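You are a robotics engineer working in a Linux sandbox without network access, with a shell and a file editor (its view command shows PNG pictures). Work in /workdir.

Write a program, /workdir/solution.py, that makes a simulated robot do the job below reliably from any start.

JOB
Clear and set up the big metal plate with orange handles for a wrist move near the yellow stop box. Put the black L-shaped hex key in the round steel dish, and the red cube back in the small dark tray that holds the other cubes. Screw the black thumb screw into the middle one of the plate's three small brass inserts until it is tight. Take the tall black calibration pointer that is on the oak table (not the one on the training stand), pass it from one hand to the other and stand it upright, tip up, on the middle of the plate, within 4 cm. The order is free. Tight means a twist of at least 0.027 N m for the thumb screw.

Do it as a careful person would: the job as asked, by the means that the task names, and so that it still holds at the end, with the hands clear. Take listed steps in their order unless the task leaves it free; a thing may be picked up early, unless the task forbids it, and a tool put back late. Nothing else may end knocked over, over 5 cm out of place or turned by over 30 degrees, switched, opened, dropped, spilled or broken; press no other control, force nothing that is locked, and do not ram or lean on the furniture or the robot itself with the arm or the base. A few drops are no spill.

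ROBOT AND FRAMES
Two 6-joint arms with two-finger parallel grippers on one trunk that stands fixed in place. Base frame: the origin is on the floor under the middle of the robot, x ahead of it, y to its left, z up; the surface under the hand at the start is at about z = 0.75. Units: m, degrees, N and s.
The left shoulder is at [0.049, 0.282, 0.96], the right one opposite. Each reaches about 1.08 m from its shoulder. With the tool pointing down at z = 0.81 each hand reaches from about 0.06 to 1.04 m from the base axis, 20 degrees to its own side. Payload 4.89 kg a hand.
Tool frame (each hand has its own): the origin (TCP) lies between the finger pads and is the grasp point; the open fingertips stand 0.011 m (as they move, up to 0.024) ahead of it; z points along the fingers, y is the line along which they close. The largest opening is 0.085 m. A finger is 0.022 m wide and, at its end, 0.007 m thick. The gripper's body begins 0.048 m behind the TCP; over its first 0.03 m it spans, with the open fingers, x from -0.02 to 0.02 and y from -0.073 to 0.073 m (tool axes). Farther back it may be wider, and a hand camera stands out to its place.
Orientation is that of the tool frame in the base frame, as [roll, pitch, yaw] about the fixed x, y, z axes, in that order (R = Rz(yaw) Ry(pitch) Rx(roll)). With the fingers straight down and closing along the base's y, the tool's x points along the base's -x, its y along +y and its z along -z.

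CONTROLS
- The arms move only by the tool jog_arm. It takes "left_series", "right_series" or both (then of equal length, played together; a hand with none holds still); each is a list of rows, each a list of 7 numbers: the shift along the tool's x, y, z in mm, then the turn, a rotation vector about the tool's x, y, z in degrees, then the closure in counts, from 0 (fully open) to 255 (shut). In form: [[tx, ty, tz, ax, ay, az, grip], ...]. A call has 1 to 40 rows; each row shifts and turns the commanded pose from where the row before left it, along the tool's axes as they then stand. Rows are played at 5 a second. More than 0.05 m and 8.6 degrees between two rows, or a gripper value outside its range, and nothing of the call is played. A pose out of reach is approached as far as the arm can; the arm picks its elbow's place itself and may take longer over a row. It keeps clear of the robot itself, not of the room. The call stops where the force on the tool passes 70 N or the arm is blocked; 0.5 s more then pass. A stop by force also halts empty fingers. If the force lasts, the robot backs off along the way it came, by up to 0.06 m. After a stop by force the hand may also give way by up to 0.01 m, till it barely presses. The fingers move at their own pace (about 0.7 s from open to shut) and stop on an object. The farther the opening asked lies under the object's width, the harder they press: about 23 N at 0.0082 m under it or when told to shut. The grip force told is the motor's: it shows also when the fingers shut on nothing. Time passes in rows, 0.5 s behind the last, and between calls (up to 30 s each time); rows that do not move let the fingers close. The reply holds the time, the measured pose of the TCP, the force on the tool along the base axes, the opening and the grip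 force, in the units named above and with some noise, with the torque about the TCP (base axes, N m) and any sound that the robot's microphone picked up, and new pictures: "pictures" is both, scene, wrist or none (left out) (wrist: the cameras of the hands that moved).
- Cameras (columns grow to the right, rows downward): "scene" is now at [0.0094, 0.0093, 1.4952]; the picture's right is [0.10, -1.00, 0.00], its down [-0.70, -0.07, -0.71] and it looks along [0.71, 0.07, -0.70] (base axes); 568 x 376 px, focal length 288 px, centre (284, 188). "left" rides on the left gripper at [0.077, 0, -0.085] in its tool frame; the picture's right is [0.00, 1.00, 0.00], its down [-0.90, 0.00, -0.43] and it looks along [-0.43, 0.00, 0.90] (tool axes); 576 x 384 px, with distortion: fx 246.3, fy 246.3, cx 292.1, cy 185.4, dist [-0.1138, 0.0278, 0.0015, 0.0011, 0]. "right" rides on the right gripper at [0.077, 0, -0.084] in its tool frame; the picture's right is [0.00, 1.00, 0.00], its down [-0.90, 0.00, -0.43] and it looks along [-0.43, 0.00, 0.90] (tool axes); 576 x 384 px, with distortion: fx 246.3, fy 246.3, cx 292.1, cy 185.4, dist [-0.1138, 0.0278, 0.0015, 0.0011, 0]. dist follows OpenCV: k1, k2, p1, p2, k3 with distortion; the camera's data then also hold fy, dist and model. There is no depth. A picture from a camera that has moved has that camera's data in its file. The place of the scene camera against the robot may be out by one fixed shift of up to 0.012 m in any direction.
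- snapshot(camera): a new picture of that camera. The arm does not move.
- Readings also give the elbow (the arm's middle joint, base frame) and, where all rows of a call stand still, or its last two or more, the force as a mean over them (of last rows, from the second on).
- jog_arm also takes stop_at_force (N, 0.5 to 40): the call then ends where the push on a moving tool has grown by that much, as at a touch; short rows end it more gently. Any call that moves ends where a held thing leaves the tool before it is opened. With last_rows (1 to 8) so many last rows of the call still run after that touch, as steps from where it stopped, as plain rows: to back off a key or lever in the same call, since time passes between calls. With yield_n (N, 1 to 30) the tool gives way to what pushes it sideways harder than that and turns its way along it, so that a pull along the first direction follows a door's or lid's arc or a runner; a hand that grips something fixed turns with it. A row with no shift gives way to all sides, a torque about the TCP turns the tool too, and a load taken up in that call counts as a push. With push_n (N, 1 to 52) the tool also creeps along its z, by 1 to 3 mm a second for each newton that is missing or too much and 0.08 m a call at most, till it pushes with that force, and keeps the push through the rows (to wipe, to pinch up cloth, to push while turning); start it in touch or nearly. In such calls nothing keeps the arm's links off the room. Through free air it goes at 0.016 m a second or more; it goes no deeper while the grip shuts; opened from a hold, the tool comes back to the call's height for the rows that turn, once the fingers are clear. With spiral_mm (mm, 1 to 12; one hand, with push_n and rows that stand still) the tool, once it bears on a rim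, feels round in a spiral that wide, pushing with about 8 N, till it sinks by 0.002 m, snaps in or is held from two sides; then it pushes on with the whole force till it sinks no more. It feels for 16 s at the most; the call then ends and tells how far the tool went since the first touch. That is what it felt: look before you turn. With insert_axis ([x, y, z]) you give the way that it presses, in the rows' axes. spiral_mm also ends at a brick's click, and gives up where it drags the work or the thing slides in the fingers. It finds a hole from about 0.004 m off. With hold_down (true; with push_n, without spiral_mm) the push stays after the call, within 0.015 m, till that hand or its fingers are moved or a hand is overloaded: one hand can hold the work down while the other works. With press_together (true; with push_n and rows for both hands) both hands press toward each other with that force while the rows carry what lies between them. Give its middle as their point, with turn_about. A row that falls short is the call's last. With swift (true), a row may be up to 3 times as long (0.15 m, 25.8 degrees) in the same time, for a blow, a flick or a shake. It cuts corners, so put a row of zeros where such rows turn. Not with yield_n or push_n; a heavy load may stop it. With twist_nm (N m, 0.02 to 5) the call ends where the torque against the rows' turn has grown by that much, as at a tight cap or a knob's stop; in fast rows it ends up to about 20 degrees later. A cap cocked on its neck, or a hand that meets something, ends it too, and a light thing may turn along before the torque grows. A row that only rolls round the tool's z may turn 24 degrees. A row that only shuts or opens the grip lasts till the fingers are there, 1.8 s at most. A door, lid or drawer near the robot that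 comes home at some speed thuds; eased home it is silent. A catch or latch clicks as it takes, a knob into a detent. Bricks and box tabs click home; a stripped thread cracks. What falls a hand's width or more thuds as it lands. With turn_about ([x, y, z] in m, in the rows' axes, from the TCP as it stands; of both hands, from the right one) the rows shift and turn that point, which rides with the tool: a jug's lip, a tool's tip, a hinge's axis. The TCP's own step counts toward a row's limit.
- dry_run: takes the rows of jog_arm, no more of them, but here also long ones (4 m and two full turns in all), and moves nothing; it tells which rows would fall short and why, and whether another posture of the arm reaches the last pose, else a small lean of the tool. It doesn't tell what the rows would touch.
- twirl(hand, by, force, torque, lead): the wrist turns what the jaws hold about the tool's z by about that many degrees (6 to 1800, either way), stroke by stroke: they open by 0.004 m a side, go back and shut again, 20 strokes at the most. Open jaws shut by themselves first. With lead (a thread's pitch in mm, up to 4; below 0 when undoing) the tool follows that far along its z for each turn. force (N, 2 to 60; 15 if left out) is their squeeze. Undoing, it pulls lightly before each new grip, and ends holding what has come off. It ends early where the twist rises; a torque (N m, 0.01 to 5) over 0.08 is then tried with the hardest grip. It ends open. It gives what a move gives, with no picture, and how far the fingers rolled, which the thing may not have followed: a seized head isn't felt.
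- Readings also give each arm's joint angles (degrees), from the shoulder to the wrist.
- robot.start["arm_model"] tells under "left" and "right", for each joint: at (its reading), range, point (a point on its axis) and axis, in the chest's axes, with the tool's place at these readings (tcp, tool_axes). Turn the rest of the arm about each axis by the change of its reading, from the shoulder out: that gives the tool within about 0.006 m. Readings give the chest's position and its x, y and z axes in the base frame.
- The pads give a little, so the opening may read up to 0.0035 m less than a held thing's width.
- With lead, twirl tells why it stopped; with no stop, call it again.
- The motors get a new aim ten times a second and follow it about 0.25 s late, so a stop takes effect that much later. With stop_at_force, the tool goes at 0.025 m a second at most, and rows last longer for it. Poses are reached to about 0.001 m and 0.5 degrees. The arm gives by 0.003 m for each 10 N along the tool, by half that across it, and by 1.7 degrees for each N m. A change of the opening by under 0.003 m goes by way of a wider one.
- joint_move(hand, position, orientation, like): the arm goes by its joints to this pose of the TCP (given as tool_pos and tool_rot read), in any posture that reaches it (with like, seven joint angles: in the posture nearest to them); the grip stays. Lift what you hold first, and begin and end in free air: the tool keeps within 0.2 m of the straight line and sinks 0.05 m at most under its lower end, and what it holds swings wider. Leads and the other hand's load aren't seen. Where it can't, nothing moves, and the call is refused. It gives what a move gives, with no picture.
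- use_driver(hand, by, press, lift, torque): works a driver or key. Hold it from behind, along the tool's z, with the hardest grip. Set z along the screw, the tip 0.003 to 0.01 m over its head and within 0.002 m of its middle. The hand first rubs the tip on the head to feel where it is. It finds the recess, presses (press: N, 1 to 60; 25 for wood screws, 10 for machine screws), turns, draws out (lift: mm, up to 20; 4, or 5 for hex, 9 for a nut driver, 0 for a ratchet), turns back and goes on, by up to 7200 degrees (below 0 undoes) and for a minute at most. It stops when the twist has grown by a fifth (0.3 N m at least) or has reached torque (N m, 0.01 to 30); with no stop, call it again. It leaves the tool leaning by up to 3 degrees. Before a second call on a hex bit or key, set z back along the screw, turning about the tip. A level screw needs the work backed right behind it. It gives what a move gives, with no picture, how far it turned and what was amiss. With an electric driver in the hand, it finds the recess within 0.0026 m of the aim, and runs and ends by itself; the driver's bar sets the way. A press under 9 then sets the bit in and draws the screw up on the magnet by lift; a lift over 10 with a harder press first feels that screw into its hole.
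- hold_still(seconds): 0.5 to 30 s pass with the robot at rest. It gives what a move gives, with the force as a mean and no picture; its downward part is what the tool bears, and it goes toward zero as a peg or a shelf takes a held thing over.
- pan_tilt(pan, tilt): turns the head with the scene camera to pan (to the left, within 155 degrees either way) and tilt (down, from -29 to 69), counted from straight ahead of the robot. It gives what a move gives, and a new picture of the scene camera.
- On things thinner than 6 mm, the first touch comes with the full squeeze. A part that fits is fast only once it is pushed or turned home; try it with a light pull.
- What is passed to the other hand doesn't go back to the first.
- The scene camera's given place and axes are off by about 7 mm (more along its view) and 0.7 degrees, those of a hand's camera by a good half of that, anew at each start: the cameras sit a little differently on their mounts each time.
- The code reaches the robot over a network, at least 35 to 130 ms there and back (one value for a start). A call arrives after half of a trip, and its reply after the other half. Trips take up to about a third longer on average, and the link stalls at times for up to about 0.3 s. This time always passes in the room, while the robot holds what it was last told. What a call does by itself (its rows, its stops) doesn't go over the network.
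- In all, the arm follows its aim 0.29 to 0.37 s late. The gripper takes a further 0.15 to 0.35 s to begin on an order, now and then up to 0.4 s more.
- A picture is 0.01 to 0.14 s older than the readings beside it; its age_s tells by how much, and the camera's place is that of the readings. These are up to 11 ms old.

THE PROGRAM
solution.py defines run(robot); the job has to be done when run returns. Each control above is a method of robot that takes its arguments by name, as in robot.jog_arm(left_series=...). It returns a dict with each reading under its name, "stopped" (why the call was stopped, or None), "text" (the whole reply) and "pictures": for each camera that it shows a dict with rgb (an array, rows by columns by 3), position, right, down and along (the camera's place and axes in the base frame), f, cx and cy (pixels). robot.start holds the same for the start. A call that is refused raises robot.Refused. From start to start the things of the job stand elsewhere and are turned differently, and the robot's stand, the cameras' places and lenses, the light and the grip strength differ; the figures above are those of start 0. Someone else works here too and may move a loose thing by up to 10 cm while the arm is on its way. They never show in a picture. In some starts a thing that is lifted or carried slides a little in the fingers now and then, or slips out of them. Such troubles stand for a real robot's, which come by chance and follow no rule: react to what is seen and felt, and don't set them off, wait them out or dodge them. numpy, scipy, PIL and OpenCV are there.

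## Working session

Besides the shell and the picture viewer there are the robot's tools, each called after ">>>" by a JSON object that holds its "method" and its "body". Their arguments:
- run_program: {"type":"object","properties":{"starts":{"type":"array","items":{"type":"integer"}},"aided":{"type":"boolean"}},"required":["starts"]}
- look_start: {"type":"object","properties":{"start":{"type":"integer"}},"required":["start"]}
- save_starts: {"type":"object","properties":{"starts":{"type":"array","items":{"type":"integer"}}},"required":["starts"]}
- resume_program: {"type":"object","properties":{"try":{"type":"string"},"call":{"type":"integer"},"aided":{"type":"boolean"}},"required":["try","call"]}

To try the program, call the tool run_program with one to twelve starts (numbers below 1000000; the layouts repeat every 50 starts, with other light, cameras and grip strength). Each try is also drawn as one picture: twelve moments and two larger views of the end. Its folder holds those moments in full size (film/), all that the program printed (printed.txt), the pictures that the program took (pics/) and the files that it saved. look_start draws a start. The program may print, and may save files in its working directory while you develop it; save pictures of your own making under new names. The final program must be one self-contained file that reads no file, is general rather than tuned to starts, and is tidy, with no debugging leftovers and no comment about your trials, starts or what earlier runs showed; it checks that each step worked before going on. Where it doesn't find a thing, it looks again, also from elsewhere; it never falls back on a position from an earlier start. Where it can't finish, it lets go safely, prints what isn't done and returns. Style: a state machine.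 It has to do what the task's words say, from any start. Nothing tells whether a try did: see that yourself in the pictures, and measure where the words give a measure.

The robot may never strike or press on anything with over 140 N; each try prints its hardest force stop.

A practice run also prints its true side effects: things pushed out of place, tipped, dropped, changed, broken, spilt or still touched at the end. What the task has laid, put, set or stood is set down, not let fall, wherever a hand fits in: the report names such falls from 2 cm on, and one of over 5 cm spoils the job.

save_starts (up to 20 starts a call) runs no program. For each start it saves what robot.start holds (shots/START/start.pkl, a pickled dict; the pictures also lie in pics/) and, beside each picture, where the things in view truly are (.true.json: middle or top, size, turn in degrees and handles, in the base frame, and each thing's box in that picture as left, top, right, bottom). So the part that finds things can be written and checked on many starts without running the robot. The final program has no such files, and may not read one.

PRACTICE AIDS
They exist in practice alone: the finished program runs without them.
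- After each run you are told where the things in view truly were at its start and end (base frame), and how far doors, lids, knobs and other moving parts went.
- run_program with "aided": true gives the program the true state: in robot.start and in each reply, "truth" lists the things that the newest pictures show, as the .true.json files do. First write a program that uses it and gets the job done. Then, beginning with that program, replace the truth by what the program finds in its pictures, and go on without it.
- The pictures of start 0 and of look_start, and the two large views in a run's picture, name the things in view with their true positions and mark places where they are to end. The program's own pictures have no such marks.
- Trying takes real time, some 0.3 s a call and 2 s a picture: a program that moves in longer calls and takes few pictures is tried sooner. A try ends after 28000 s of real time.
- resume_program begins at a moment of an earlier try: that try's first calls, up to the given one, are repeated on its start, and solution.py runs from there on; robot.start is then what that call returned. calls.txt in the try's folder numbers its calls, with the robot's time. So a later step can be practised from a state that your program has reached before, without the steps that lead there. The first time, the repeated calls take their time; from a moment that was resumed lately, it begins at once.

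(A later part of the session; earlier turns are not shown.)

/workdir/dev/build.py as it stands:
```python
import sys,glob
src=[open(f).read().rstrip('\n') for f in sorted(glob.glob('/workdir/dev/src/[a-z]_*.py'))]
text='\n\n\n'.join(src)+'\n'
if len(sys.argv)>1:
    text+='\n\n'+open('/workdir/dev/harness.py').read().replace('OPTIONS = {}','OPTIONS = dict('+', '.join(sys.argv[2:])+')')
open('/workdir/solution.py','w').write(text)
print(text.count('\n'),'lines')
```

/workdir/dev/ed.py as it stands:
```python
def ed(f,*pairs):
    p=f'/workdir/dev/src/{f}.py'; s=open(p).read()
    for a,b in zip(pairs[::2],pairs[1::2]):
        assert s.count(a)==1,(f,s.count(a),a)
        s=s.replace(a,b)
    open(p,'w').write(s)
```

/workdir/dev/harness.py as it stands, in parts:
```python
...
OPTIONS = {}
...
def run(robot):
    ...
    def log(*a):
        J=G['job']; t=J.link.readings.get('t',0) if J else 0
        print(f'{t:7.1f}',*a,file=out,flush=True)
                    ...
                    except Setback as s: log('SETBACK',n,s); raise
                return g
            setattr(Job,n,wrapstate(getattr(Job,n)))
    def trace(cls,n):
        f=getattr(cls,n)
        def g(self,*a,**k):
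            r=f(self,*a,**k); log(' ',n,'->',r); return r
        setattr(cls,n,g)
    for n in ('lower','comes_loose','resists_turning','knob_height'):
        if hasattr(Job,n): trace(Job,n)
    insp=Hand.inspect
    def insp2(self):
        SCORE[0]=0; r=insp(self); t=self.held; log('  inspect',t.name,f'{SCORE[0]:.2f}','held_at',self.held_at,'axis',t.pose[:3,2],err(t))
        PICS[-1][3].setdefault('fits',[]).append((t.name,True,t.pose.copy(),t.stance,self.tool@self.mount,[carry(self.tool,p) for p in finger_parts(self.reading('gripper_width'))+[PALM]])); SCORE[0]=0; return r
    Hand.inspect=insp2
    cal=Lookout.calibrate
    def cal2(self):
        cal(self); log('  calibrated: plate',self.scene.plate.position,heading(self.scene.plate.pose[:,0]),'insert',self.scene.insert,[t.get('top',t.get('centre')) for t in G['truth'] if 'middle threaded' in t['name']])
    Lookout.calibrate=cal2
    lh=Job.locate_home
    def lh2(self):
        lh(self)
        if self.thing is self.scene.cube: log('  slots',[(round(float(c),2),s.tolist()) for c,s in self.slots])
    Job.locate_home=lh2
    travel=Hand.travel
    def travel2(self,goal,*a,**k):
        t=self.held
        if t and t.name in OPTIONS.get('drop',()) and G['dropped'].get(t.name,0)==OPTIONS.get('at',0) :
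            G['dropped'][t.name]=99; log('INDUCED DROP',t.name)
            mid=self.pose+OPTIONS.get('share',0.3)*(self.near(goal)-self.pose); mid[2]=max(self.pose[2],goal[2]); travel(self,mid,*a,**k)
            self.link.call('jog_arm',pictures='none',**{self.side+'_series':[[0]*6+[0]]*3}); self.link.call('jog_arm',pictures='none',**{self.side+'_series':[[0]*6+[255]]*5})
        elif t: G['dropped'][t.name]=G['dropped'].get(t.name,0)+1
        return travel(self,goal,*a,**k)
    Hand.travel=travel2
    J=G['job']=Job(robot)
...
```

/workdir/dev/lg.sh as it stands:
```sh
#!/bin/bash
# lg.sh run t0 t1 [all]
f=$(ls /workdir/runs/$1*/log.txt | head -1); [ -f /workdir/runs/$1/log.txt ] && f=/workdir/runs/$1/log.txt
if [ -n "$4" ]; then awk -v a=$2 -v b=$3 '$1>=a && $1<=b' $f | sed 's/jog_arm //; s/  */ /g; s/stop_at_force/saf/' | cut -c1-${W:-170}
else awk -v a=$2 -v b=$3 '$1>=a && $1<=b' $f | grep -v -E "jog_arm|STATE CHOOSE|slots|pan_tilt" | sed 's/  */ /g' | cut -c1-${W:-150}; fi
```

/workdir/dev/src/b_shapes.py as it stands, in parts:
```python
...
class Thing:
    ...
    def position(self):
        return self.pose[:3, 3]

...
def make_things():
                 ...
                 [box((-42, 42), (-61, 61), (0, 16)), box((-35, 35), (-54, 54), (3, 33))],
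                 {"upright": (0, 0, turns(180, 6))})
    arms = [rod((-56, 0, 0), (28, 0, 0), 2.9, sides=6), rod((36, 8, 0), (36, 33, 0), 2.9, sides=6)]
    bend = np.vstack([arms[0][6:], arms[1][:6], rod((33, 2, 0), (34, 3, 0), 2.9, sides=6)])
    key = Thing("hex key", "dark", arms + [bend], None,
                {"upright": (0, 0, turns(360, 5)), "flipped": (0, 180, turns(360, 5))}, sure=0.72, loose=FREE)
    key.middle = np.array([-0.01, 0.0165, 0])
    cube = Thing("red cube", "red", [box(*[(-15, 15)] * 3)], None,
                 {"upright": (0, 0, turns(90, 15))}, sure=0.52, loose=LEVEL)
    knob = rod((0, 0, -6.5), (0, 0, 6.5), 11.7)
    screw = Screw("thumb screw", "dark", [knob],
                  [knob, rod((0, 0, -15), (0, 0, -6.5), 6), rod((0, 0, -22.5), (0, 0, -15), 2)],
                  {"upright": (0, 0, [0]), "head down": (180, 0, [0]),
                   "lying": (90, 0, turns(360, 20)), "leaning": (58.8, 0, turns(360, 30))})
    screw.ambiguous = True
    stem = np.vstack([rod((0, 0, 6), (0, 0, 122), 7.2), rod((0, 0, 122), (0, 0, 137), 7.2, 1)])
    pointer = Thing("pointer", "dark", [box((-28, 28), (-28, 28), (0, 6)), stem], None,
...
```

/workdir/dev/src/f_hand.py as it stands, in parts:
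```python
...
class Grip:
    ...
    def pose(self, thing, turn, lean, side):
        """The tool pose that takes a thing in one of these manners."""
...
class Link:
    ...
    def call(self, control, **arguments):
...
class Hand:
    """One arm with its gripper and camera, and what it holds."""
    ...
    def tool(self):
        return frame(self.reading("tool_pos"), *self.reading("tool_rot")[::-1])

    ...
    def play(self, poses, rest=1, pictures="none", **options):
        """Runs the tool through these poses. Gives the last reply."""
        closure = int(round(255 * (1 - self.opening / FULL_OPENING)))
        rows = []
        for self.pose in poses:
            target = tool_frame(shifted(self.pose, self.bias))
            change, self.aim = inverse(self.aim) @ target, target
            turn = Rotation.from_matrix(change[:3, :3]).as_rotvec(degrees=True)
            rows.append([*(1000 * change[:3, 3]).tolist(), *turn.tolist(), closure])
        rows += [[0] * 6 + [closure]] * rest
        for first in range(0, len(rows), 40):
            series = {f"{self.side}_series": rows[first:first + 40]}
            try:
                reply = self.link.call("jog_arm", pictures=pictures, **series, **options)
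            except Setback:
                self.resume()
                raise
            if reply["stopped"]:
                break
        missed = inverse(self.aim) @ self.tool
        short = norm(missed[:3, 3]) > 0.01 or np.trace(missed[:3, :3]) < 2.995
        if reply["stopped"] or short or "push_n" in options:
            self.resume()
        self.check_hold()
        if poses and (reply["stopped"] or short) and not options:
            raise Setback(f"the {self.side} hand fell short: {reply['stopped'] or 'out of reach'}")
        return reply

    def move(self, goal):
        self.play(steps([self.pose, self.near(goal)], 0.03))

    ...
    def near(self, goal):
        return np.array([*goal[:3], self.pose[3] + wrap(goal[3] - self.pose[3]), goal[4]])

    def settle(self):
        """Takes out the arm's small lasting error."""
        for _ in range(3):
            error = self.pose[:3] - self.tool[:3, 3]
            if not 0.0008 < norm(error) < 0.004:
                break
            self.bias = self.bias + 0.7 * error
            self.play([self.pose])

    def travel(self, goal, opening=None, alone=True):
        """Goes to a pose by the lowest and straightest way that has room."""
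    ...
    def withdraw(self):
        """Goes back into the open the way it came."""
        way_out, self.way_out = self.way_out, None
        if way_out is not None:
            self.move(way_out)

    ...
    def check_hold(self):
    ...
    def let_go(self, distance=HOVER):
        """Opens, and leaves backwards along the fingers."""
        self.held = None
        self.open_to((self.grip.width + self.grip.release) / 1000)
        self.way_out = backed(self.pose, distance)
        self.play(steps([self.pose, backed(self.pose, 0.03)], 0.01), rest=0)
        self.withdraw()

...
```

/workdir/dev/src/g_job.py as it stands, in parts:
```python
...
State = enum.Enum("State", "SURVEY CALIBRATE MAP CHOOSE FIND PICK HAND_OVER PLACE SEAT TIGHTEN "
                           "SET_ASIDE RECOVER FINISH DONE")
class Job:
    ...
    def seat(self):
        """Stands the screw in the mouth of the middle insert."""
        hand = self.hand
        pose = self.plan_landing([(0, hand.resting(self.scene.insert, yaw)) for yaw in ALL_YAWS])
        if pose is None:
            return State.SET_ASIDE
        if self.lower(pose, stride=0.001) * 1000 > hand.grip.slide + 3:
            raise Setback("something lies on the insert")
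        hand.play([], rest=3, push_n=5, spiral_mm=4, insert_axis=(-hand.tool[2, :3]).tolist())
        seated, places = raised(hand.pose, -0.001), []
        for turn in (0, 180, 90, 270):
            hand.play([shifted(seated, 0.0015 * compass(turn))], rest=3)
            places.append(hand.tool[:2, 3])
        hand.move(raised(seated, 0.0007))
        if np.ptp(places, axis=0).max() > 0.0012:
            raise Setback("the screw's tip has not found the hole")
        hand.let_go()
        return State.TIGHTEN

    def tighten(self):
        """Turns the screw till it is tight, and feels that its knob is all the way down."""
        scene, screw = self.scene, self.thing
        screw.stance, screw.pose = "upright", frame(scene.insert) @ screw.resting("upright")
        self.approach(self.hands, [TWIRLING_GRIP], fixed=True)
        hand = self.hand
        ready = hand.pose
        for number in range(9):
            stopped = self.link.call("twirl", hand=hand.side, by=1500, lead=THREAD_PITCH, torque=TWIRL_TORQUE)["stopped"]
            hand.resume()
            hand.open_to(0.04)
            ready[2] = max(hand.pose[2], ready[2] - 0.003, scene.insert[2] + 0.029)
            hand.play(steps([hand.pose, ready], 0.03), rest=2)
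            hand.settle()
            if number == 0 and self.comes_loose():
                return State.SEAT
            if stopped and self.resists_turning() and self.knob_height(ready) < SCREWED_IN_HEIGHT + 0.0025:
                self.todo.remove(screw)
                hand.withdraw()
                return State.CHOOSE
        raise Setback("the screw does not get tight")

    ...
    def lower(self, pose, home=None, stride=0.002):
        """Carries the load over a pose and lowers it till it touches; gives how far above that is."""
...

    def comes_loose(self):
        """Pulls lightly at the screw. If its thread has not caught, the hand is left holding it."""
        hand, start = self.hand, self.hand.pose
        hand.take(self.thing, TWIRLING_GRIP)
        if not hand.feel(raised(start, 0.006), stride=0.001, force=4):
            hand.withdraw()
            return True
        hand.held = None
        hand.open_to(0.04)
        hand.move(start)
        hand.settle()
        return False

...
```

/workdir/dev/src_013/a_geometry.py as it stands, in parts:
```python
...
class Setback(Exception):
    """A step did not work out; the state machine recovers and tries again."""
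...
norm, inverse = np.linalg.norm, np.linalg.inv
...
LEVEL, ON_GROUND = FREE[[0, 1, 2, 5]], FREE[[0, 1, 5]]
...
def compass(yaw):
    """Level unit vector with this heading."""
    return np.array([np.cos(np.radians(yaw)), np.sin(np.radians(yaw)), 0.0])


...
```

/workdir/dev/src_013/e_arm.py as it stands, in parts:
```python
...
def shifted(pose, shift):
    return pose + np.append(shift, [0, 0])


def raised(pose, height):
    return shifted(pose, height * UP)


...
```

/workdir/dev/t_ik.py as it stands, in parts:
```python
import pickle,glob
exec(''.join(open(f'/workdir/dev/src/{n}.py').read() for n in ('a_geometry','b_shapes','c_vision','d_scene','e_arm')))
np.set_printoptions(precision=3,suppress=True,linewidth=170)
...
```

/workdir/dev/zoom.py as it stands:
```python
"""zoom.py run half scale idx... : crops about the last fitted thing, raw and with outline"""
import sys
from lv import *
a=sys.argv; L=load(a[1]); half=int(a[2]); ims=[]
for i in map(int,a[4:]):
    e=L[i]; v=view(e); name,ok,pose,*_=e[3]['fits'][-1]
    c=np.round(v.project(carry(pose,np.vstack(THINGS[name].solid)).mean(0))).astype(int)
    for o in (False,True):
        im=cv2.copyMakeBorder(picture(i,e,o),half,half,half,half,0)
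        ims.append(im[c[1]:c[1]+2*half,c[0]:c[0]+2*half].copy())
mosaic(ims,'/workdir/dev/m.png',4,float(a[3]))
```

View /workdir/runs/015_start17/film.png

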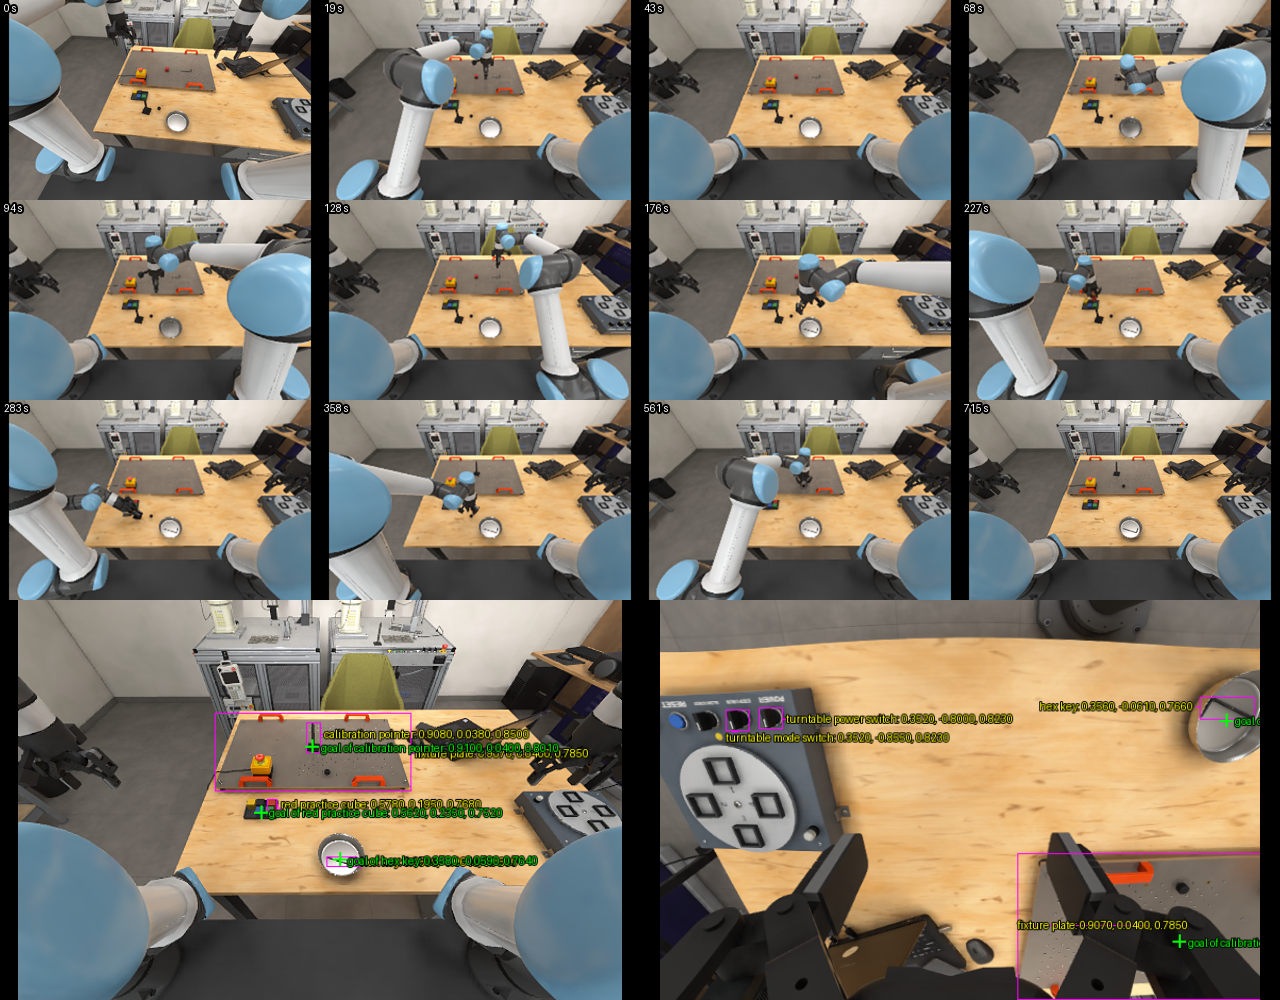

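```bash
cd /workdir; dev/lg.sh 015_start17 352 377 all | cut -c1-170; for r in runs/01[345]*/; do echo $r $(grep -o "tool went since the first touch: \[[^]]*\]" $r/log.txt | grep -o "\[.*"); done; cd dev; python3 zoom.py 015_start17 50 3 63 64 65; cp m.png m1.png;  python3 zoom.py 014_start8 50 3 19 20 21
```

```text
 352.1 r 18 [ 0.3782 -0.5186 1.1032 -0.0984 -0.3 ] w 0.085 F [-0.5, -0.6, 0.7] 
 355.8 l 15 [ 0.4518 0.07 0.8981 -33.9997 -0.1 ] w 0.0406 F [0.1, 0.5, 0.4] 
 356.7 l 1 [ 0.4516 0.0701 0.8983 -33.9997 -0.1 ] w 0.0406 F [0.5, 0.1, 0.1] pic#54 
 356.7 track thumb screw OK 0.98 at [0.4498 0.0698 0.7644] yaw 6 upright err [-0.2 -0.2 0.4] pic#54 cpu 0.0
 358.3 l 4 [ 0.4518 0.0697 0.833 -33.9997 -0.1 ] w 0.0406 F [-0.7, -0.2, 0.4] 
 359.4 l 2 [ 0.4509 0.0699 0.833 -33.9997 -0.1 ] w 0.0406 F [-0.1, 1.1, 0.0] 
 360.5 l 2 [ 0.4499 0.0711 0.8332 -33.9997 -0.1 ] w 0.0406 F [0.3, -0.2, -0.3] 
 361.6 l 2 [ 0.45 0.0694 0.8333 -33.9997 -0.1 ] w 0.0406 F [-0.9, 0.0, 0.6] 
 362.5 l 1 [ 0.45 0.0695 0.8333 -33.9997 -0.1 ] w 0.0406 F [-0.5, 0.2, 0.9] pic#55 
 362.5 track thumb screw OK 0.95 at [0.4503 0.0694 0.7644] yaw 8 upright err [ 0.3 -0.6 0.4] pic#55 cpu 0.0
 365.9 l 13 {'saf': 3} [ 0.4512 0.0686 0.7887 -31.0998 0.1 ] w 0.0406 F [-0.5, 0.4, 0.3] 
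 366.8 l 1 [ 0.4512 0.0686 0.7887 -31.0998 0.1 ] w 0.0406 F [-0.3, -0.1, -0.2] pic#56 
 366.8 track thumb screw OK 0.90 at [0.4508 0.0693 0.7644] yaw 12 upright err [ 0.8 -0.7 0.4] pic#56 cpu 0.0
 367.9 l 2 [ 0.4524 0.0688 0.7887 -31.0998 0.1 ] w 0.0406 F [-0.2, 1.0, 0.1] 
 369.1 l 2 [ 0.4511 0.0689 0.7887 -31.0997 0.2 ] w 0.0406 F [-0.5, 0.0, -0.3] 
 370.4 l 1 [ 0.4511 0.0688 0.7887 -31.0997 0.2 ] w 0.0257 F [0.0, -0.7, -1.1] 
 371.9 l 1 [ 0.4511 0.0686 0.7878 -31.0998 0.1 ] w 0.0241 F [0.1, 0.3, -0.4] 
 373.2 l 1 [ 0.4511 0.0686 0.7878 -31.0998 0.1 ] w 0.0241 F [0.5, 0.3, -0.5] 
 374.7 l 4 [ 0.451 0.0696 0.8033 -31.0997 0.2 ] w 0.0241 F [0.1, 0.3, 0.3] 
 376.1 l 3 [ 0.451 0.0696 0.8433 -31.0998 0.1 ] w 0.0241 F [-0.2, -0.6, -0.2] 
 376.1 STATE SEAT thumb screw
runs/013_start10/ [-0.0004, 0.0003, 0.0]
runs/013_start11/ [-0.0002, 0.0002, 0.0]
runs/013_start12/ [-0.0001, 0.0001, 0.0]
runs/013_start13/ [0.0001, -0.0001, -0.0002]
runs/013_start6/ [-0.0008, 0.0031, 0.0086] [-0.0028, 0.0012, -0.0022]
runs/013_start7/ [-0.0001, 0.0002, 0.0]
runs/013_start8/
runs/013_start9/ [-0.0026, 0.0048, -0.0006]
runs/014_start10/ [0.0028, -0.0042, -0.0005]
runs/014_start14/ [-0.0002, 0.0001, 0.0]
runs/014_start15/ [-0.0001, 0.0002, -0.0001]
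runs/014_start16/ [0.0, 0.0001, 0.0]
runs/014_start8/ [-0.0001, 0.0, -0.0001]
runs/014_start9/ [-0.0003, 0.0003, -0.0001]
runs/015_start17/ [-0.003, -0.0034, -0.0009]
runs/015_start18/ [-0.0001, 0.0001, 0.0]
runs/015_start19/ [0.0009, -0.0005, -0.0009]
runs/015_start6/ [-0.0001, 0.0, -0.0001]
```

View /workdir/dev/m1.png

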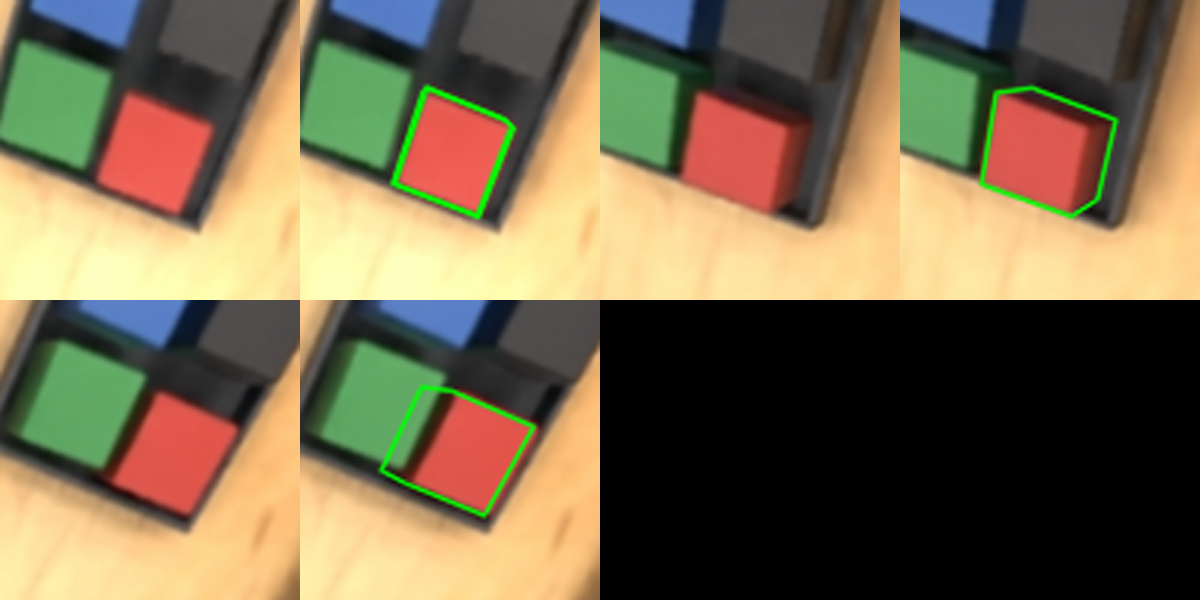

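View /workdir/dev/m.png

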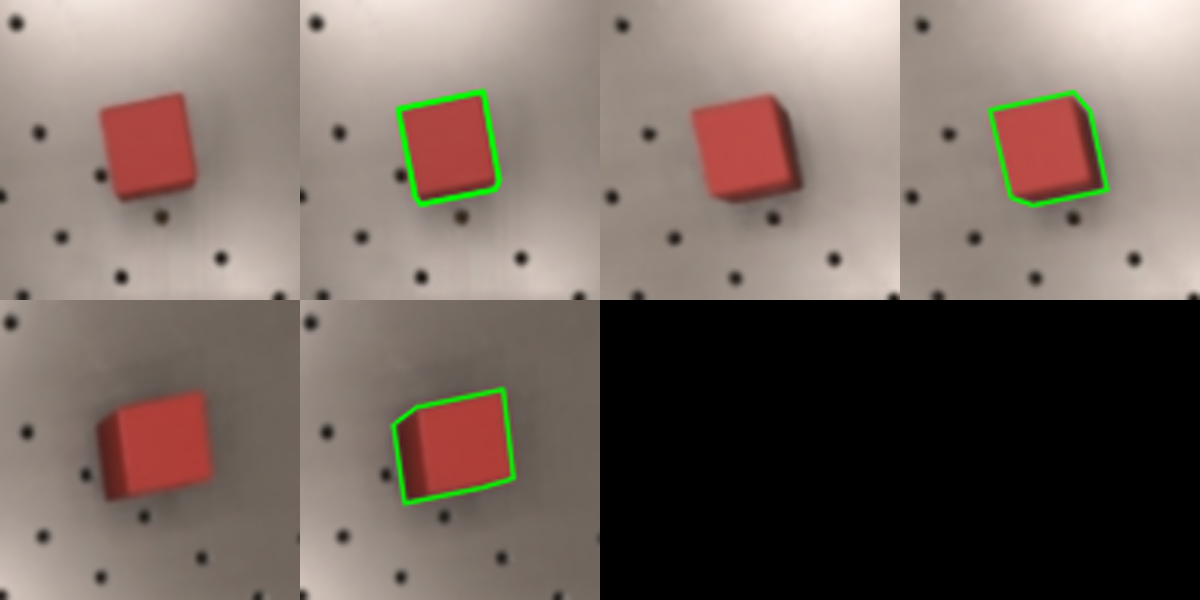

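```bash
cd /workdir/dev; python3 - <<'E'
from ed import ed
ed('b_shapes','sure=0.52, loose=LEVEL','sure=0.45, loose=LEVEL')
ed('f_hand',
'''        short = norm(missed[:3, 3]) > 0.01 or''','''        short = norm(missed[:3, 3]) > 0.015 or''',
'''        for _ in range(3):
            error = self.pose[:3] - self.tool[:3, 3]
            if not 0.0008 < norm(error) < 0.004:
                break
            self.bias = self.bias + 0.7 * error''','''        for _ in range(3):
            error = self.pose[:3] - self.tool[:3, 3]
            if norm(error) < 0.0008:
                break
            self.bias = self.bias + error * (1 if norm(error) > 0.002 else 0.6)''')
s=open('src/g_job.py').read()
a=s.index("        if self.lower(pose, stride=0.001)"); b=s.index("    def tighten(self)")
s=s[:a]+'''        for spiral in (4, 9):
            if self.lower(pose, stride=0.001) * 1000 > hand.grip.slide + 3:
                raise Setback("something lies on the insert")
            hand.play([], rest=3, push_n=5, spiral_mm=spiral, insert_axis=(-hand.tool[2, :3]).tolist())
            if self.tip_is_caught():
                hand.let_go()
                return State.TIGHTEN
            hand.withdraw()
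        return State.SET_ASIDE

'''+s[b:]
s=s.replace('''    def comes_loose(self):''','''    def tip_is_caught(self):
        """Whether the screw's tip is in a hole, so that it does not follow a push to any side."""
        hand = self.hand
        seated, places = raised(hand.pose, -0.001), []
        for turn in (0, 180, 90, 270):
            hand.play([shifted(seated, 0.0015 * compass(turn))], rest=3)
            places.append(hand.tool[:2, 3])
        hand.move(raised(seated, 0.0007))
        return np.ptp(places, axis=0).max() < 0.0012

    def comes_loose(self):''')
open('src/g_job.py','w').write(s)
h=open('harness.py').read()
a=h.index("        if t and t.name in OPTIONS.get('drop'"); b=h.index("        return travel(self,goal,*a,**k)\n    Hand.travel")
h=h[:a]+'''        st=G['state'].split(' ')[0]
        if t and t.name in OPTIONS.get('drop',()) and st in ('place','seat','hand_over') and G['dropped'].get(t.name,0)<OPTIONS.get('times',2) and (st!='hand_over' or RNG.random()<.3):
            G['dropped'][t.name]=G['dropped'].get(t.name,0)+1; S=self.scene; goal=self.near(goal); mid=goal.copy()
            if t is S.key: mid=shifted(goal,RNG.uniform(.04,.095)*compass(RNG.uniform(0,360)))
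            elif t is S.cube: mid[:2]=S.tray.position[:2]+RNG.uniform(-1,1,2)*[.045,.06]; mid[2]+=.01
            elif st=='hand_over': mid=self.pose+RNG.uniform(.3,1)*(goal-self.pose); mid[2]=max(self.pose[2],goal[2])
            else:
                edge=S.plate.position[0]-.249+RNG.uniform(-.04,.03 if t is S.pointer else .02); share=np.clip((edge-self.pose[0])/(goal[0]-self.pose[0]),.1,1)
                mid=self.pose+share*(goal-self.pose); mid[2]=max(self.pose[2],goal[2])
            log('INDUCED DROP',t.name,mid); travel(self,mid,*a,**k)
            self.link.call('jog_arm',pictures='none',**{self.side+'_series':[[0]*6+[90]]*3}); self.link.call('jog_arm',pictures='none',**{self.side+'_series':[[0]*6+[255]]*5}); self.check_hold()
'''+h[b:]
h=h.replace("    travel=Hand.travel\n","    travel=Hand.travel; RNG=np.random.default_rng(int(robot.start['pictures']['scene']['rgb'].sum())+OPTIONS.get('seed',0))\n")
h=h.replace("'comes_loose',","'comes_loose','tip_is_caught',")
open('harness.py','w').write(h)
E
python3 build.py dev notwirl=1 "drop=['hex key','red cube']" "only=['hex key','red cube']" times=2
```

```text
1772 lines
```

>>> {"method": "run_program", "body": {"starts": [50,51,52,53,54,55], "aided": true}}

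```text
start 50: the program ran to its end; ended at 3250 s after 1364 calls; force stops 0; side effects: hex key was dropped, not set down; hex key was let fall 6 cm into its place; picture: runs/016_start50/film.png
truly, at the start (base frame, m): hex key middle [0.87, -0.13, 0.784], turned -90.0 degrees; parts dish top [0.511, -0.045, 0.764], turned -87.0 degrees; red practice cube middle [0.85, 0.04, 0.797], turned -90.0 degrees; cube tray top [0.562, 0.235, 0.752], turned -90.0 degrees; calibration pointer middle [0.381, -0.161, 0.818], turned -130.0 degrees; fixture plate middle [0.907, 0.04, 0.785], turned -90.0 degrees; yellow box stop release knob middle [0.735, 0.247, 0.874], turned to -0.0 degrees (shut 0.0, open 40.0); yellow stop box middle [0.735, 0.254, 0.823], turned -90.0 degrees; yellow practice cube middle [0.581, 0.273, 0.768], turned -91.0 degrees; black practice cube middle [0.581, 0.235, 0.768], turned -89.0 degrees; blue practice cube middle [0.543, 0.235, 0.768], turned -90.0 degrees; green practice cube middle [0.543, 0.197, 0.768], turned -88.0 degrees; cube tray middle [0.562, 0.235, 0.758], turned -90.0 degrees; steel parts dish middle [0.511, -0.045, 0.771], turned -87.0 degrees; thumb screw middle [0.45, 0.07, 0.764], turned -90.0 degrees
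truly, at the end (base frame, m): hex key middle [0.562, -0.04, 0.769], turned -55.0 degrees; parts dish top [0.511, -0.045, 0.764], turned -87.0 degrees; red practice cube middle [0.546, 0.276, 0.768], turned -90.0 degrees; cube tray top [0.562, 0.235, 0.752], turned -90.0 degrees; middle threaded brass insert middle [0.729, -0.023, 0.778], turned -90.0 degrees; calibration pointer middle [0.381, -0.161, 0.818], turned -130.0 degrees; fixture plate middle [0.907, 0.04, 0.785], turned -90.0 degrees; turntable power switch middle [0.352, -0.8, 0.823], turned to 0.0 degrees (shut 0.0, open 60.0); turntable mode switch middle [0.352, -0.855, 0.823], turned to 0.0 degrees (shut 0.0, open 60.0)
truly, parts that move: yellow box stop release knob turns from 0 (shut) to 40 (open) degrees: -0 at the start, -0 to -0 on the way, -0 at the end; turntable power switch turns from 0 (shut) to 60 (open) degrees: 0 at the start, 0 to 0 on the way, 0 at the end; yellow box stop button slides from 0 (shut) to 5 (open) mm: -0 at the start, -0 to -0 on the way, -0 at the end; mouse wheel turns from 0 (shut) to 360 (open) degrees: -0 at the start, -0 to -0 on the way, -0 at the end; laptop enter key slides from 0 (shut) to 1 (open) mm: -0 at the start, -0 to -0 on the way, -0 at the end; laptop power key slides from 0 (shut) to 1 (open) mm: -0 at the start, -0 to -0 on the way, -0 at the end; laptop space key slides from 0 (shut) to 1 (open) mm: -0 at the start, -0 to -0 on the way, -0 at the end; laptop lid turns from 0 (shut) to 113 (open) degrees: 113.1 at the start, 113.1 to 113.1 on the way, 113.1 at the end
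PLACE: the hex key slipped out of the right hand
PLACE: the hex key slipped out of the right hand
FIND: the hex key is nowhere to be seen
FIND: the hex key is nowhere to be seen
FIND: the hex key is nowhere to be seen
PLACE: the red cube slipped out of the left hand
PLACE: the red cube slipped out of the left hand
FIND: the hex key is nowhere to be seen
FIND: the hex key is nowhere to be seen
FIND: the hex key is nowhere to be seen
FIND: the hex key is nowhere to be seen
FIND: the hex key is nowhere to be seen
FIND: the hex key is nowhere to be seen
FIND: the hex key is nowhere to be seen
FIND: the hex key is nowhere to be seen
FIND: the hex key is nowhere to be seen
FIND: the hex key is nowhere to be seen
FIND: the hex key is nowhere to be seen
FIND: the hex key is nowhere to be seen
FIND: the hex key is nowhere to be seen
Not done: hex key

start 51: the program ran to its end; ended at 497 s after 265 calls; force stops 0; side effects: none; picture: runs/016_start51/film.png
truly, at the start (base frame, m): hex key middle [0.87, -0.13, 0.784], turned -90.0 degrees; parts dish top [0.463, -0.125, 0.764], turned -84.0 degrees; red practice cube middle [0.85, 0.04, 0.797], turned -90.0 degrees; cube tray top [0.562, 0.235, 0.752], turned -90.0 degrees; calibration pointer middle [0.317, -0.061, 0.818], turned -116.0 degrees; fixture plate middle [0.907, 0.04, 0.785], turned -90.0 degrees; yellow box stop release knob middle [0.735, 0.247, 0.874], turned to -0.0 degrees (shut 0.0, open 40.0); yellow stop box middle [0.735, 0.254, 0.823], turned -90.0 degrees; black practice cube middle [0.581, 0.235, 0.768], turned -89.0 degrees; yellow practice cube middle [0.581, 0.273, 0.768], turned -91.0 degrees; blue practice cube middle [0.543, 0.235, 0.768], turned -90.0 degrees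; green practice cube middle [0.543, 0.197, 0.768], turned -88.0 degrees; cube tray middle [0.562, 0.235, 0.758], turned -90.0 degrees; steel parts dish middle [0.463, -0.125, 0.771], turned -84.0 degrees; thumb screw middle [0.45, 0.07, 0.764], turned -90.0 degrees
truly, at the end (base frame, m): hex key middle [0.462, -0.127, 0.766], turned -82.0 degrees; parts dish top [0.463, -0.125, 0.764], turned -84.0 degrees; red practice cube middle [0.583, 0.205, 0.768], turned -32.0 degrees; cube tray top [0.562, 0.235, 0.752], turned -90.0 degrees; middle threaded brass insert middle [0.729, -0.023, 0.778], turned -90.0 degrees; calibration pointer middle [0.317, -0.061, 0.818], turned -116.0 degrees; fixture plate middle [0.907, 0.04, 0.785], turned -90.0 degrees; turntable power switch middle [0.352, -0.8, 0.823], turned to 0.0 degrees (shut 0.0, open 60.0); turntable mode switch middle [0.352, -0.855, 0.823], turned to 0.0 degrees (shut 0.0, open 60.0)
truly, parts that move: yellow box stop release knob turns from 0 (shut) to 40 (open) degrees: -0 at the start, -0 to -0 on the way, -0 at the end; yellow box stop button slides from 0 (shut) to 5 (open) mm: -0 at the start, -0 to -0 on the way, -0 at the end; mouse wheel turns from 0 (shut) to 360 (open) degrees: -0 at the start, -0 to -0 on the way, -0 at the end; turntable power switch turns from 0 (shut) to 60 (open) degrees: 0 at the start, 0 to 0 on the way, 0 at the end; turntable mode switch turns from 0 (shut) to 60 (open) degrees: 0 at the start, 0 to 0 on the way, 0 at the end
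PLACE: the hex key slipped out of the right hand
PLACE: the hex key slipped out of the right hand
PLACE: the red cube slipped out of the left hand
PLACE: the red cube slipped out of the left hand
PICK: no room to take the red cube
PICK: no room to take the red cube
PICK: no room to take the red cube
PICK: no room to take the red cube
PICK: no room to take the red cube
PICK: the red cube is no longer where it was
PICK: no room to take the red cube
All done.

start 52: the program ran to its end; ended at 601 s after 302 calls; force stops 0; side effects: hex key was dropped, not set down; hex key was let fall 6 cm into its place; picture: runs/016_start52/film.png
truly, at the start (base frame, m): hex key middle [0.92, -0.08, 0.784], turned -90.0 degrees; parts dish top [0.579, -0.323, 0.764], turned 34.0 degrees; red practice cube middle [0.9, 0.09, 0.797], turned -90.0 degrees; cube tray top [0.612, 0.285, 0.752], turned -90.0 degrees; calibration pointer middle [0.476, -0.007, 0.818], turned 24.0 degrees; fixture plate middle [0.957, 0.09, 0.785], turned -90.0 degrees; yellow box stop release knob middle [0.785, 0.296, 0.874], turned to -0.0 degrees (shut 0.0, open 40.0); green practice cube middle [0.593, 0.247, 0.768], turned -88.0 degrees; blue practice cube middle [0.593, 0.285, 0.768], turned -90.0 degrees; black practice cube middle [0.631, 0.285, 0.768], turned -89.0 degrees; yellow practice cube middle [0.631, 0.323, 0.768], turned -91.0 degrees; yellow stop box middle [0.785, 0.304, 0.823], turned -90.0 degrees; cube tray middle [0.612, 0.285, 0.758], turned -90.0 degrees; steel parts dish middle [0.579, -0.323, 0.771], turned 34.0 degrees; thumb screw middle [0.5, 0.12, 0.764], turned -90.0 degrees
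truly, at the end (base frame, m): hex key middle [0.585, -0.363, 0.769], turned -91.0 degrees; parts dish top [0.579, -0.323, 0.764], turned 34.0 degrees; red practice cube middle [0.592, 0.322, 0.768], turned -89.0 degrees; cube tray top [0.612, 0.285, 0.752], turned -90.0 degrees; calibration pointer middle [0.476, -0.007, 0.818], turned 24.0 degrees; fixture plate middle [0.957, 0.09, 0.785], turned -90.0 degrees; turntable power switch middle [0.402, -0.75, 0.823], turned to 0.0 degrees (shut 0.0, open 60.0); turntable mode switch middle [0.402, -0.805, 0.823], turned to 0.0 degrees (shut 0.0, open 60.0); steel parts dish middle [0.579, -0.323, 0.771], turned 34.0 degrees; turntable speed switch middle [0.402, -0.86, 0.823], turned to 0.0 degrees (shut 0.0, open 60.0)
truly, parts that move: yellow box stop release knob turns from 0 (shut) to 40 (open) degrees: -0 at the start, -0 to -0 on the way, -0 at the end; turntable power switch turns from 0 (shut) to 60 (open) degrees: 0 at the start, 0 to 0 on the way, 0 at the end; turntable mode switch turns from 0 (shut) to 60 (open) degrees: 0 at the start, 0 to 0 on the way, 0 at the end; turntable speed switch turns from 0 (shut) to 60 (open) degrees: 0 at the start, 0 to 0 on the way, 0 at the end; yellow box stop button slides from 0 (shut) to 5 (open) mm: -0 at the start, -0 to -0 on the way, -0 at the end; laptop enter key slides from 0 (shut) to 1 (open) mm: -0 at the start, -0 to -0 on the way, -0 at the end; laptop power key slides from 0 (shut) to 1 (open) mm: -0 at the start, -0 to -0 on the way, -0 at the end; laptop lid turns from 0 (shut) to 113 (open) degrees: 113.1 at the start, 113.1 to 113.1 on the way, 113.1 at the end
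PLACE: the hex key slipped out of the right hand
FIND: no room to look
FIND: no room to look
FIND: no room to look
FIND: no room to look
FIND: no room to look
FIND: no room to look
FIND: no room to look
FIND: no room to look
FIND: no room to look
FIND: no room to look
FIND: no room to look
FIND: no room to look
FIND: no room to look
FIND: no room to look
FIND: no room to look
FIND: no room to look
FIND: no room to look
FIND: no room to look
FIND: no room to look
PLACE: the red cube slipped out of the left hand
PLACE: the red cube slipped out of the left hand
Not done: hex key

start 53: the program ran to its end; ended at 3099 s after 1352 calls; force stops 0; side effects: hex key was dropped, not set down; hex key was let fall 5 cm into its place; picture: runs/016_start53/film.png
truly, at the start (base frame, m): hex key middle [0.87, -0.13, 0.784], turned -90.0 degrees; parts dish top [0.495, -0.263, 0.764], turned -34.0 degrees; red practice cube middle [0.85, 0.04, 0.797], turned -90.0 degrees; cube tray top [0.562, 0.235, 0.752], turned -90.0 degrees; calibration pointer middle [0.355, -0.032, 0.818], turned -41.0 degrees; fixture plate middle [0.907, 0.04, 0.785], turned -90.0 degrees; yellow box stop release knob middle [0.735, 0.247, 0.874], turned to -0.0 degrees (shut 0.0, open 40.0); yellow stop box middle [0.735, 0.254, 0.823], turned -90.0 degrees; steel parts dish middle [0.495, -0.263, 0.771], turned -34.0 degrees; yellow practice cube middle [0.581, 0.273, 0.768], turned -91.0 degrees; black practice cube middle [0.581, 0.235, 0.768], turned -89.0 degrees; blue practice cube middle [0.543, 0.235, 0.768], turned -90.0 degrees; cube tray middle [0.562, 0.235, 0.758], turned -90.0 degrees; green practice cube middle [0.543, 0.197, 0.768], turned -88.0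 degrees
truly, at the end (base frame, m): hex key middle [0.455, -0.17, 0.764], turned -64.0 degrees; parts dish top [0.495, -0.263, 0.764], turned -34.0 degrees; red practice cube middle [0.566, 0.015, 0.765], turned 95.0 degrees; cube tray top [0.562, 0.235, 0.752], turned -90.0 degrees; calibration pointer middle [0.355, -0.032, 0.818], turned -41.0 degrees; fixture plate middle [0.907, 0.04, 0.785], turned -90.0 degrees; turntable power switch middle [0.352, -0.8, 0.823], turned to 0.0 degrees (shut 0.0, open 60.0); turntable mode switch middle [0.352, -0.855, 0.823], turned to 0.0 degrees (shut 0.0, open 60.0); steel parts dish middle [0.495, -0.263, 0.771], turned -34.0 degrees
truly, parts that move: yellow box stop release knob turns from 0 (shut) to 40 (open) degrees: -0 at the start, -0 to -0 on the way, -0 at the end; turntable power switch turns from 0 (shut) to 60 (open) degrees: 0 at the start, 0 to 0 on the way, 0 at the end; yellow box stop button slides from 0 (shut) to 5 (open) mm: -0 at the start, -0 to -0 on the way, -0 at the end; laptop power key slides from 0 (shut) to 1 (open) mm: -0 at the start, -0 to -0 on the way, -0 at the end; mouse wheel turns from 0 (shut) to 360 (open) degrees: -0 at the start, -0 to -0 on the way, -0 at the end; laptop enter key slides from 0 (shut) to 1 (open) mm: -0 at the start, -0 to -0 on the way, -0 at the end; turntable mode switch turns from 0 (shut) to 60 (open) degrees: 0 at the start, 0 to 0 on the way, 0 at the end
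PLACE: the hex key slipped out of the right hand
PICK: the fingers met something on the way to the hex key
FIND: the hex key is nowhere to be seen
FIND: the hex key is nowhere to be seen
FIND: the hex key is nowhere to be seen
PICK: the red cube is no longer where it was
PLACE: the red cube slipped out of the left hand
PLACE: the red cube slipped out of the left hand
PICK: no room to take the red cube
FIND: the hex key is nowhere to be seen
FIND: the hex key is nowhere to be seen
FIND: the hex key is nowhere to be seen
FIND: the hex key is nowhere to be seen
FIND: the hex key is nowhere to be seen
FIND: the hex key is nowhere to be seen
FIND: the hex key is nowhere to be seen
PICK: no room to take the red cube
PLACE: the red cube came down on something
PLACE: the red cube came down on something
PLACE: the red cube came down on something
PLACE: the red cube came down on something
PLACE: the red cube came down on something
PLACE: the red cube came down on something
PLACE: the red cube came down on something
PLACE: the red cube came down on something
PLACE: the red cube came down on something
PLACE: the red cube came down on something
FIND: the hex key is nowhere to be seen
FIND: the hex key is nowhere to be seen
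FIND: the hex key is nowhere to be seen
FIND: the hex key is nowhere to be seen
FIND: the hex key is nowhere to be seen
PICK: the fingers met something on the way to the hex key
Not done: hex key, red cube

start 54: the program ran to its end; ended at 524 s after 265 calls; force stops 0; side effects: none; picture: runs/016_start54/film.png
truly, at the start (base frame, m): hex key middle [0.82, -0.18, 0.784], turned -90.0 degrees; parts dish top [0.343, -0.368, 0.764], turned -25.0 degrees; red practice cube middle [0.8, -0.01, 0.797], turned -90.0 degrees; cube tray top [0.512, 0.185, 0.752], turned -90.0 degrees; calibration pointer middle [0.454, -0.148, 0.818], turned 32.0 degrees; fixture plate middle [0.857, -0.01, 0.785], turned -90.0 degrees; yellow box stop release knob middle [0.685, 0.197, 0.874], turned to -0.0 degrees (shut 0.0, open 40.0); yellow stop box middle [0.685, 0.204, 0.823], turned -90.0 degrees; black practice cube middle [0.531, 0.185, 0.768], turned -89.0 degrees; green practice cube middle [0.493, 0.147, 0.768], turned -88.0 degrees; blue practice cube middle [0.493, 0.185, 0.768], turned -90.0 degrees; yellow practice cube middle [0.531, 0.223, 0.768], turned -91.0 degrees; cube tray middle [0.512, 0.185, 0.758], turned -90.0 degrees; thumb screw middle [0.4, 0.02, 0.764], turned -90.0 degrees
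truly, at the end (base frame, m): hex key middle [0.345, -0.366, 0.766], turned -171.0 degrees; parts dish top [0.347, -0.365, 0.764], turned -28.0 degrees; red practice cube middle [0.526, 0.146, 0.768], turned 129.0 degrees; cube tray top [0.512, 0.185, 0.752], turned -90.0 degrees; middle threaded brass insert middle [0.679, -0.073, 0.778], turned -90.0 degrees; calibration pointer middle [0.454, -0.148, 0.818], turned 32.0 degrees; fixture plate middle [0.857, -0.01, 0.785], turned -90.0 degrees; steel parts dish middle [0.347, -0.365, 0.771], turned -28.0 degrees; turntable power switch middle [0.302, -0.85, 0.823], turned to 0.0 degrees (shut 0.0, open 60.0)
truly, parts that move: yellow box stop release knob turns from 0 (shut) to 40 (open) degrees: -0 at the start, -0 to -0 on the way, -0 at the end; yellow box stop button slides from 0 (shut) to 5 (open) mm: -0 at the start, -0 to -0 on the way, -0 at the end; mouse wheel turns from 0 (shut) to 360 (open) degrees: -0 at the start, -0 to -0 on the way, -0 at the end; turntable power switch turns from 0 (shut) to 60 (open) degrees: 0 at the start, 0 to 0 on the way, 0 at the end
PLACE: the hex key slipped out of the right hand
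PLACE: the hex key slipped out of the right hand
PLACE: the red cube slipped out of the right hand
PICK: no room to take the red cube
PICK: no room to take the red cube
PICK: no room to take the red cube
PLACE: the red cube slipped out of the left hand
All done.

start 55: the program ran to its end; ended at 480 s after 242 calls; force stops 0; side effects: none; picture: runs/016_start55/film.png
truly, at the start (base frame, m): hex key middle [0.92, -0.08, 0.784], turned -90.0 degrees; parts dish top [0.376, -0.129, 0.764], turned -46.0 degrees; red practice cube middle [0.9, 0.09, 0.797], turned -90.0 degrees; cube tray top [0.612, 0.285, 0.752], turned -90.0 degrees; calibration pointer middle [0.52, 0.188, 0.818], turned 87.0 degrees; fixture plate middle [0.957, 0.09, 0.785], turned -90.0 degrees; yellow box stop release knob middle [0.785, 0.296, 0.874], turned to -0.0 degrees (shut 0.0, open 40.0); blue practice cube middle [0.593, 0.285, 0.768], turned -90.0 degrees; yellow practice cube middle [0.631, 0.323, 0.768], turned -91.0 degrees; black practice cube middle [0.631, 0.285, 0.768], turned -89.0 degrees; green practice cube middle [0.593, 0.247, 0.768], turned -88.0 degrees; cube tray middle [0.612, 0.285, 0.758], turned -90.0 degrees; yellow stop box middle [0.785, 0.304, 0.823], turned -90.0 degrees; steel parts dish middle [0.376, -0.129, 0.771], turned -46.0 degrees; thumb screw middle [0.5, 0.12, 0.764], turned -90.0 degrees
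truly, at the end (base frame, m): hex key middle [0.377, -0.13, 0.766], turned -133.0 degrees; parts dish top [0.376, -0.129, 0.764], turned -46.0 degrees; red practice cube middle [0.593, 0.326, 0.768], turned -91.0 degrees; cube tray top [0.612, 0.285, 0.752], turned -90.0 degrees; calibration pointer middle [0.52, 0.188, 0.818], turned 87.0 degrees; fixture plate middle [0.957, 0.09, 0.785], turned -90.0 degrees; turntable power switch middle [0.402, -0.75, 0.823], turned to 0.0 degrees (shut 0.0, open 60.0); turntable mode switch middle [0.402, -0.805, 0.823], turned to 0.0 degrees (shut 0.0, open 60.0); turntable speed switch middle [0.402, -0.86, 0.823], turned to 0.0 degrees (shut 0.0, open 60.0)
truly, parts that move: yellow box stop release knob turns from 0 (shut) to 40 (open) degrees: -0 at the start, -0 to -0 on the way, -0 at the end; turntable power switch turns from 0 (shut) to 60 (open) degrees: 0 at the start, 0 to 0 on the way, 0 at the end; turntable mode switch turns from 0 (shut) to 60 (open) degrees: 0 at the start, 0 to 0 on the way, 0 at the end; yellow box stop button slides from 0 (shut) to 5 (open) mm: -0 at the start, -0 to -0 on the way, -0 at the end; laptop enter key slides from 0 (shut) to 1 (open) mm: -0 at the start, -0 to -0 on the way, -0 at the end; turntable speed switch turns from 0 (shut) to 60 (open) degrees: 0 at the start, 0 to 0 on the way, 0 at the end
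PLACE: the hex key slipped out of the right hand
PLACE: the hex key slipped out of the right hand
PLACE: the red cube slipped out of the left hand
PLACE: the red cube slipped out of the left hand
All done.
```

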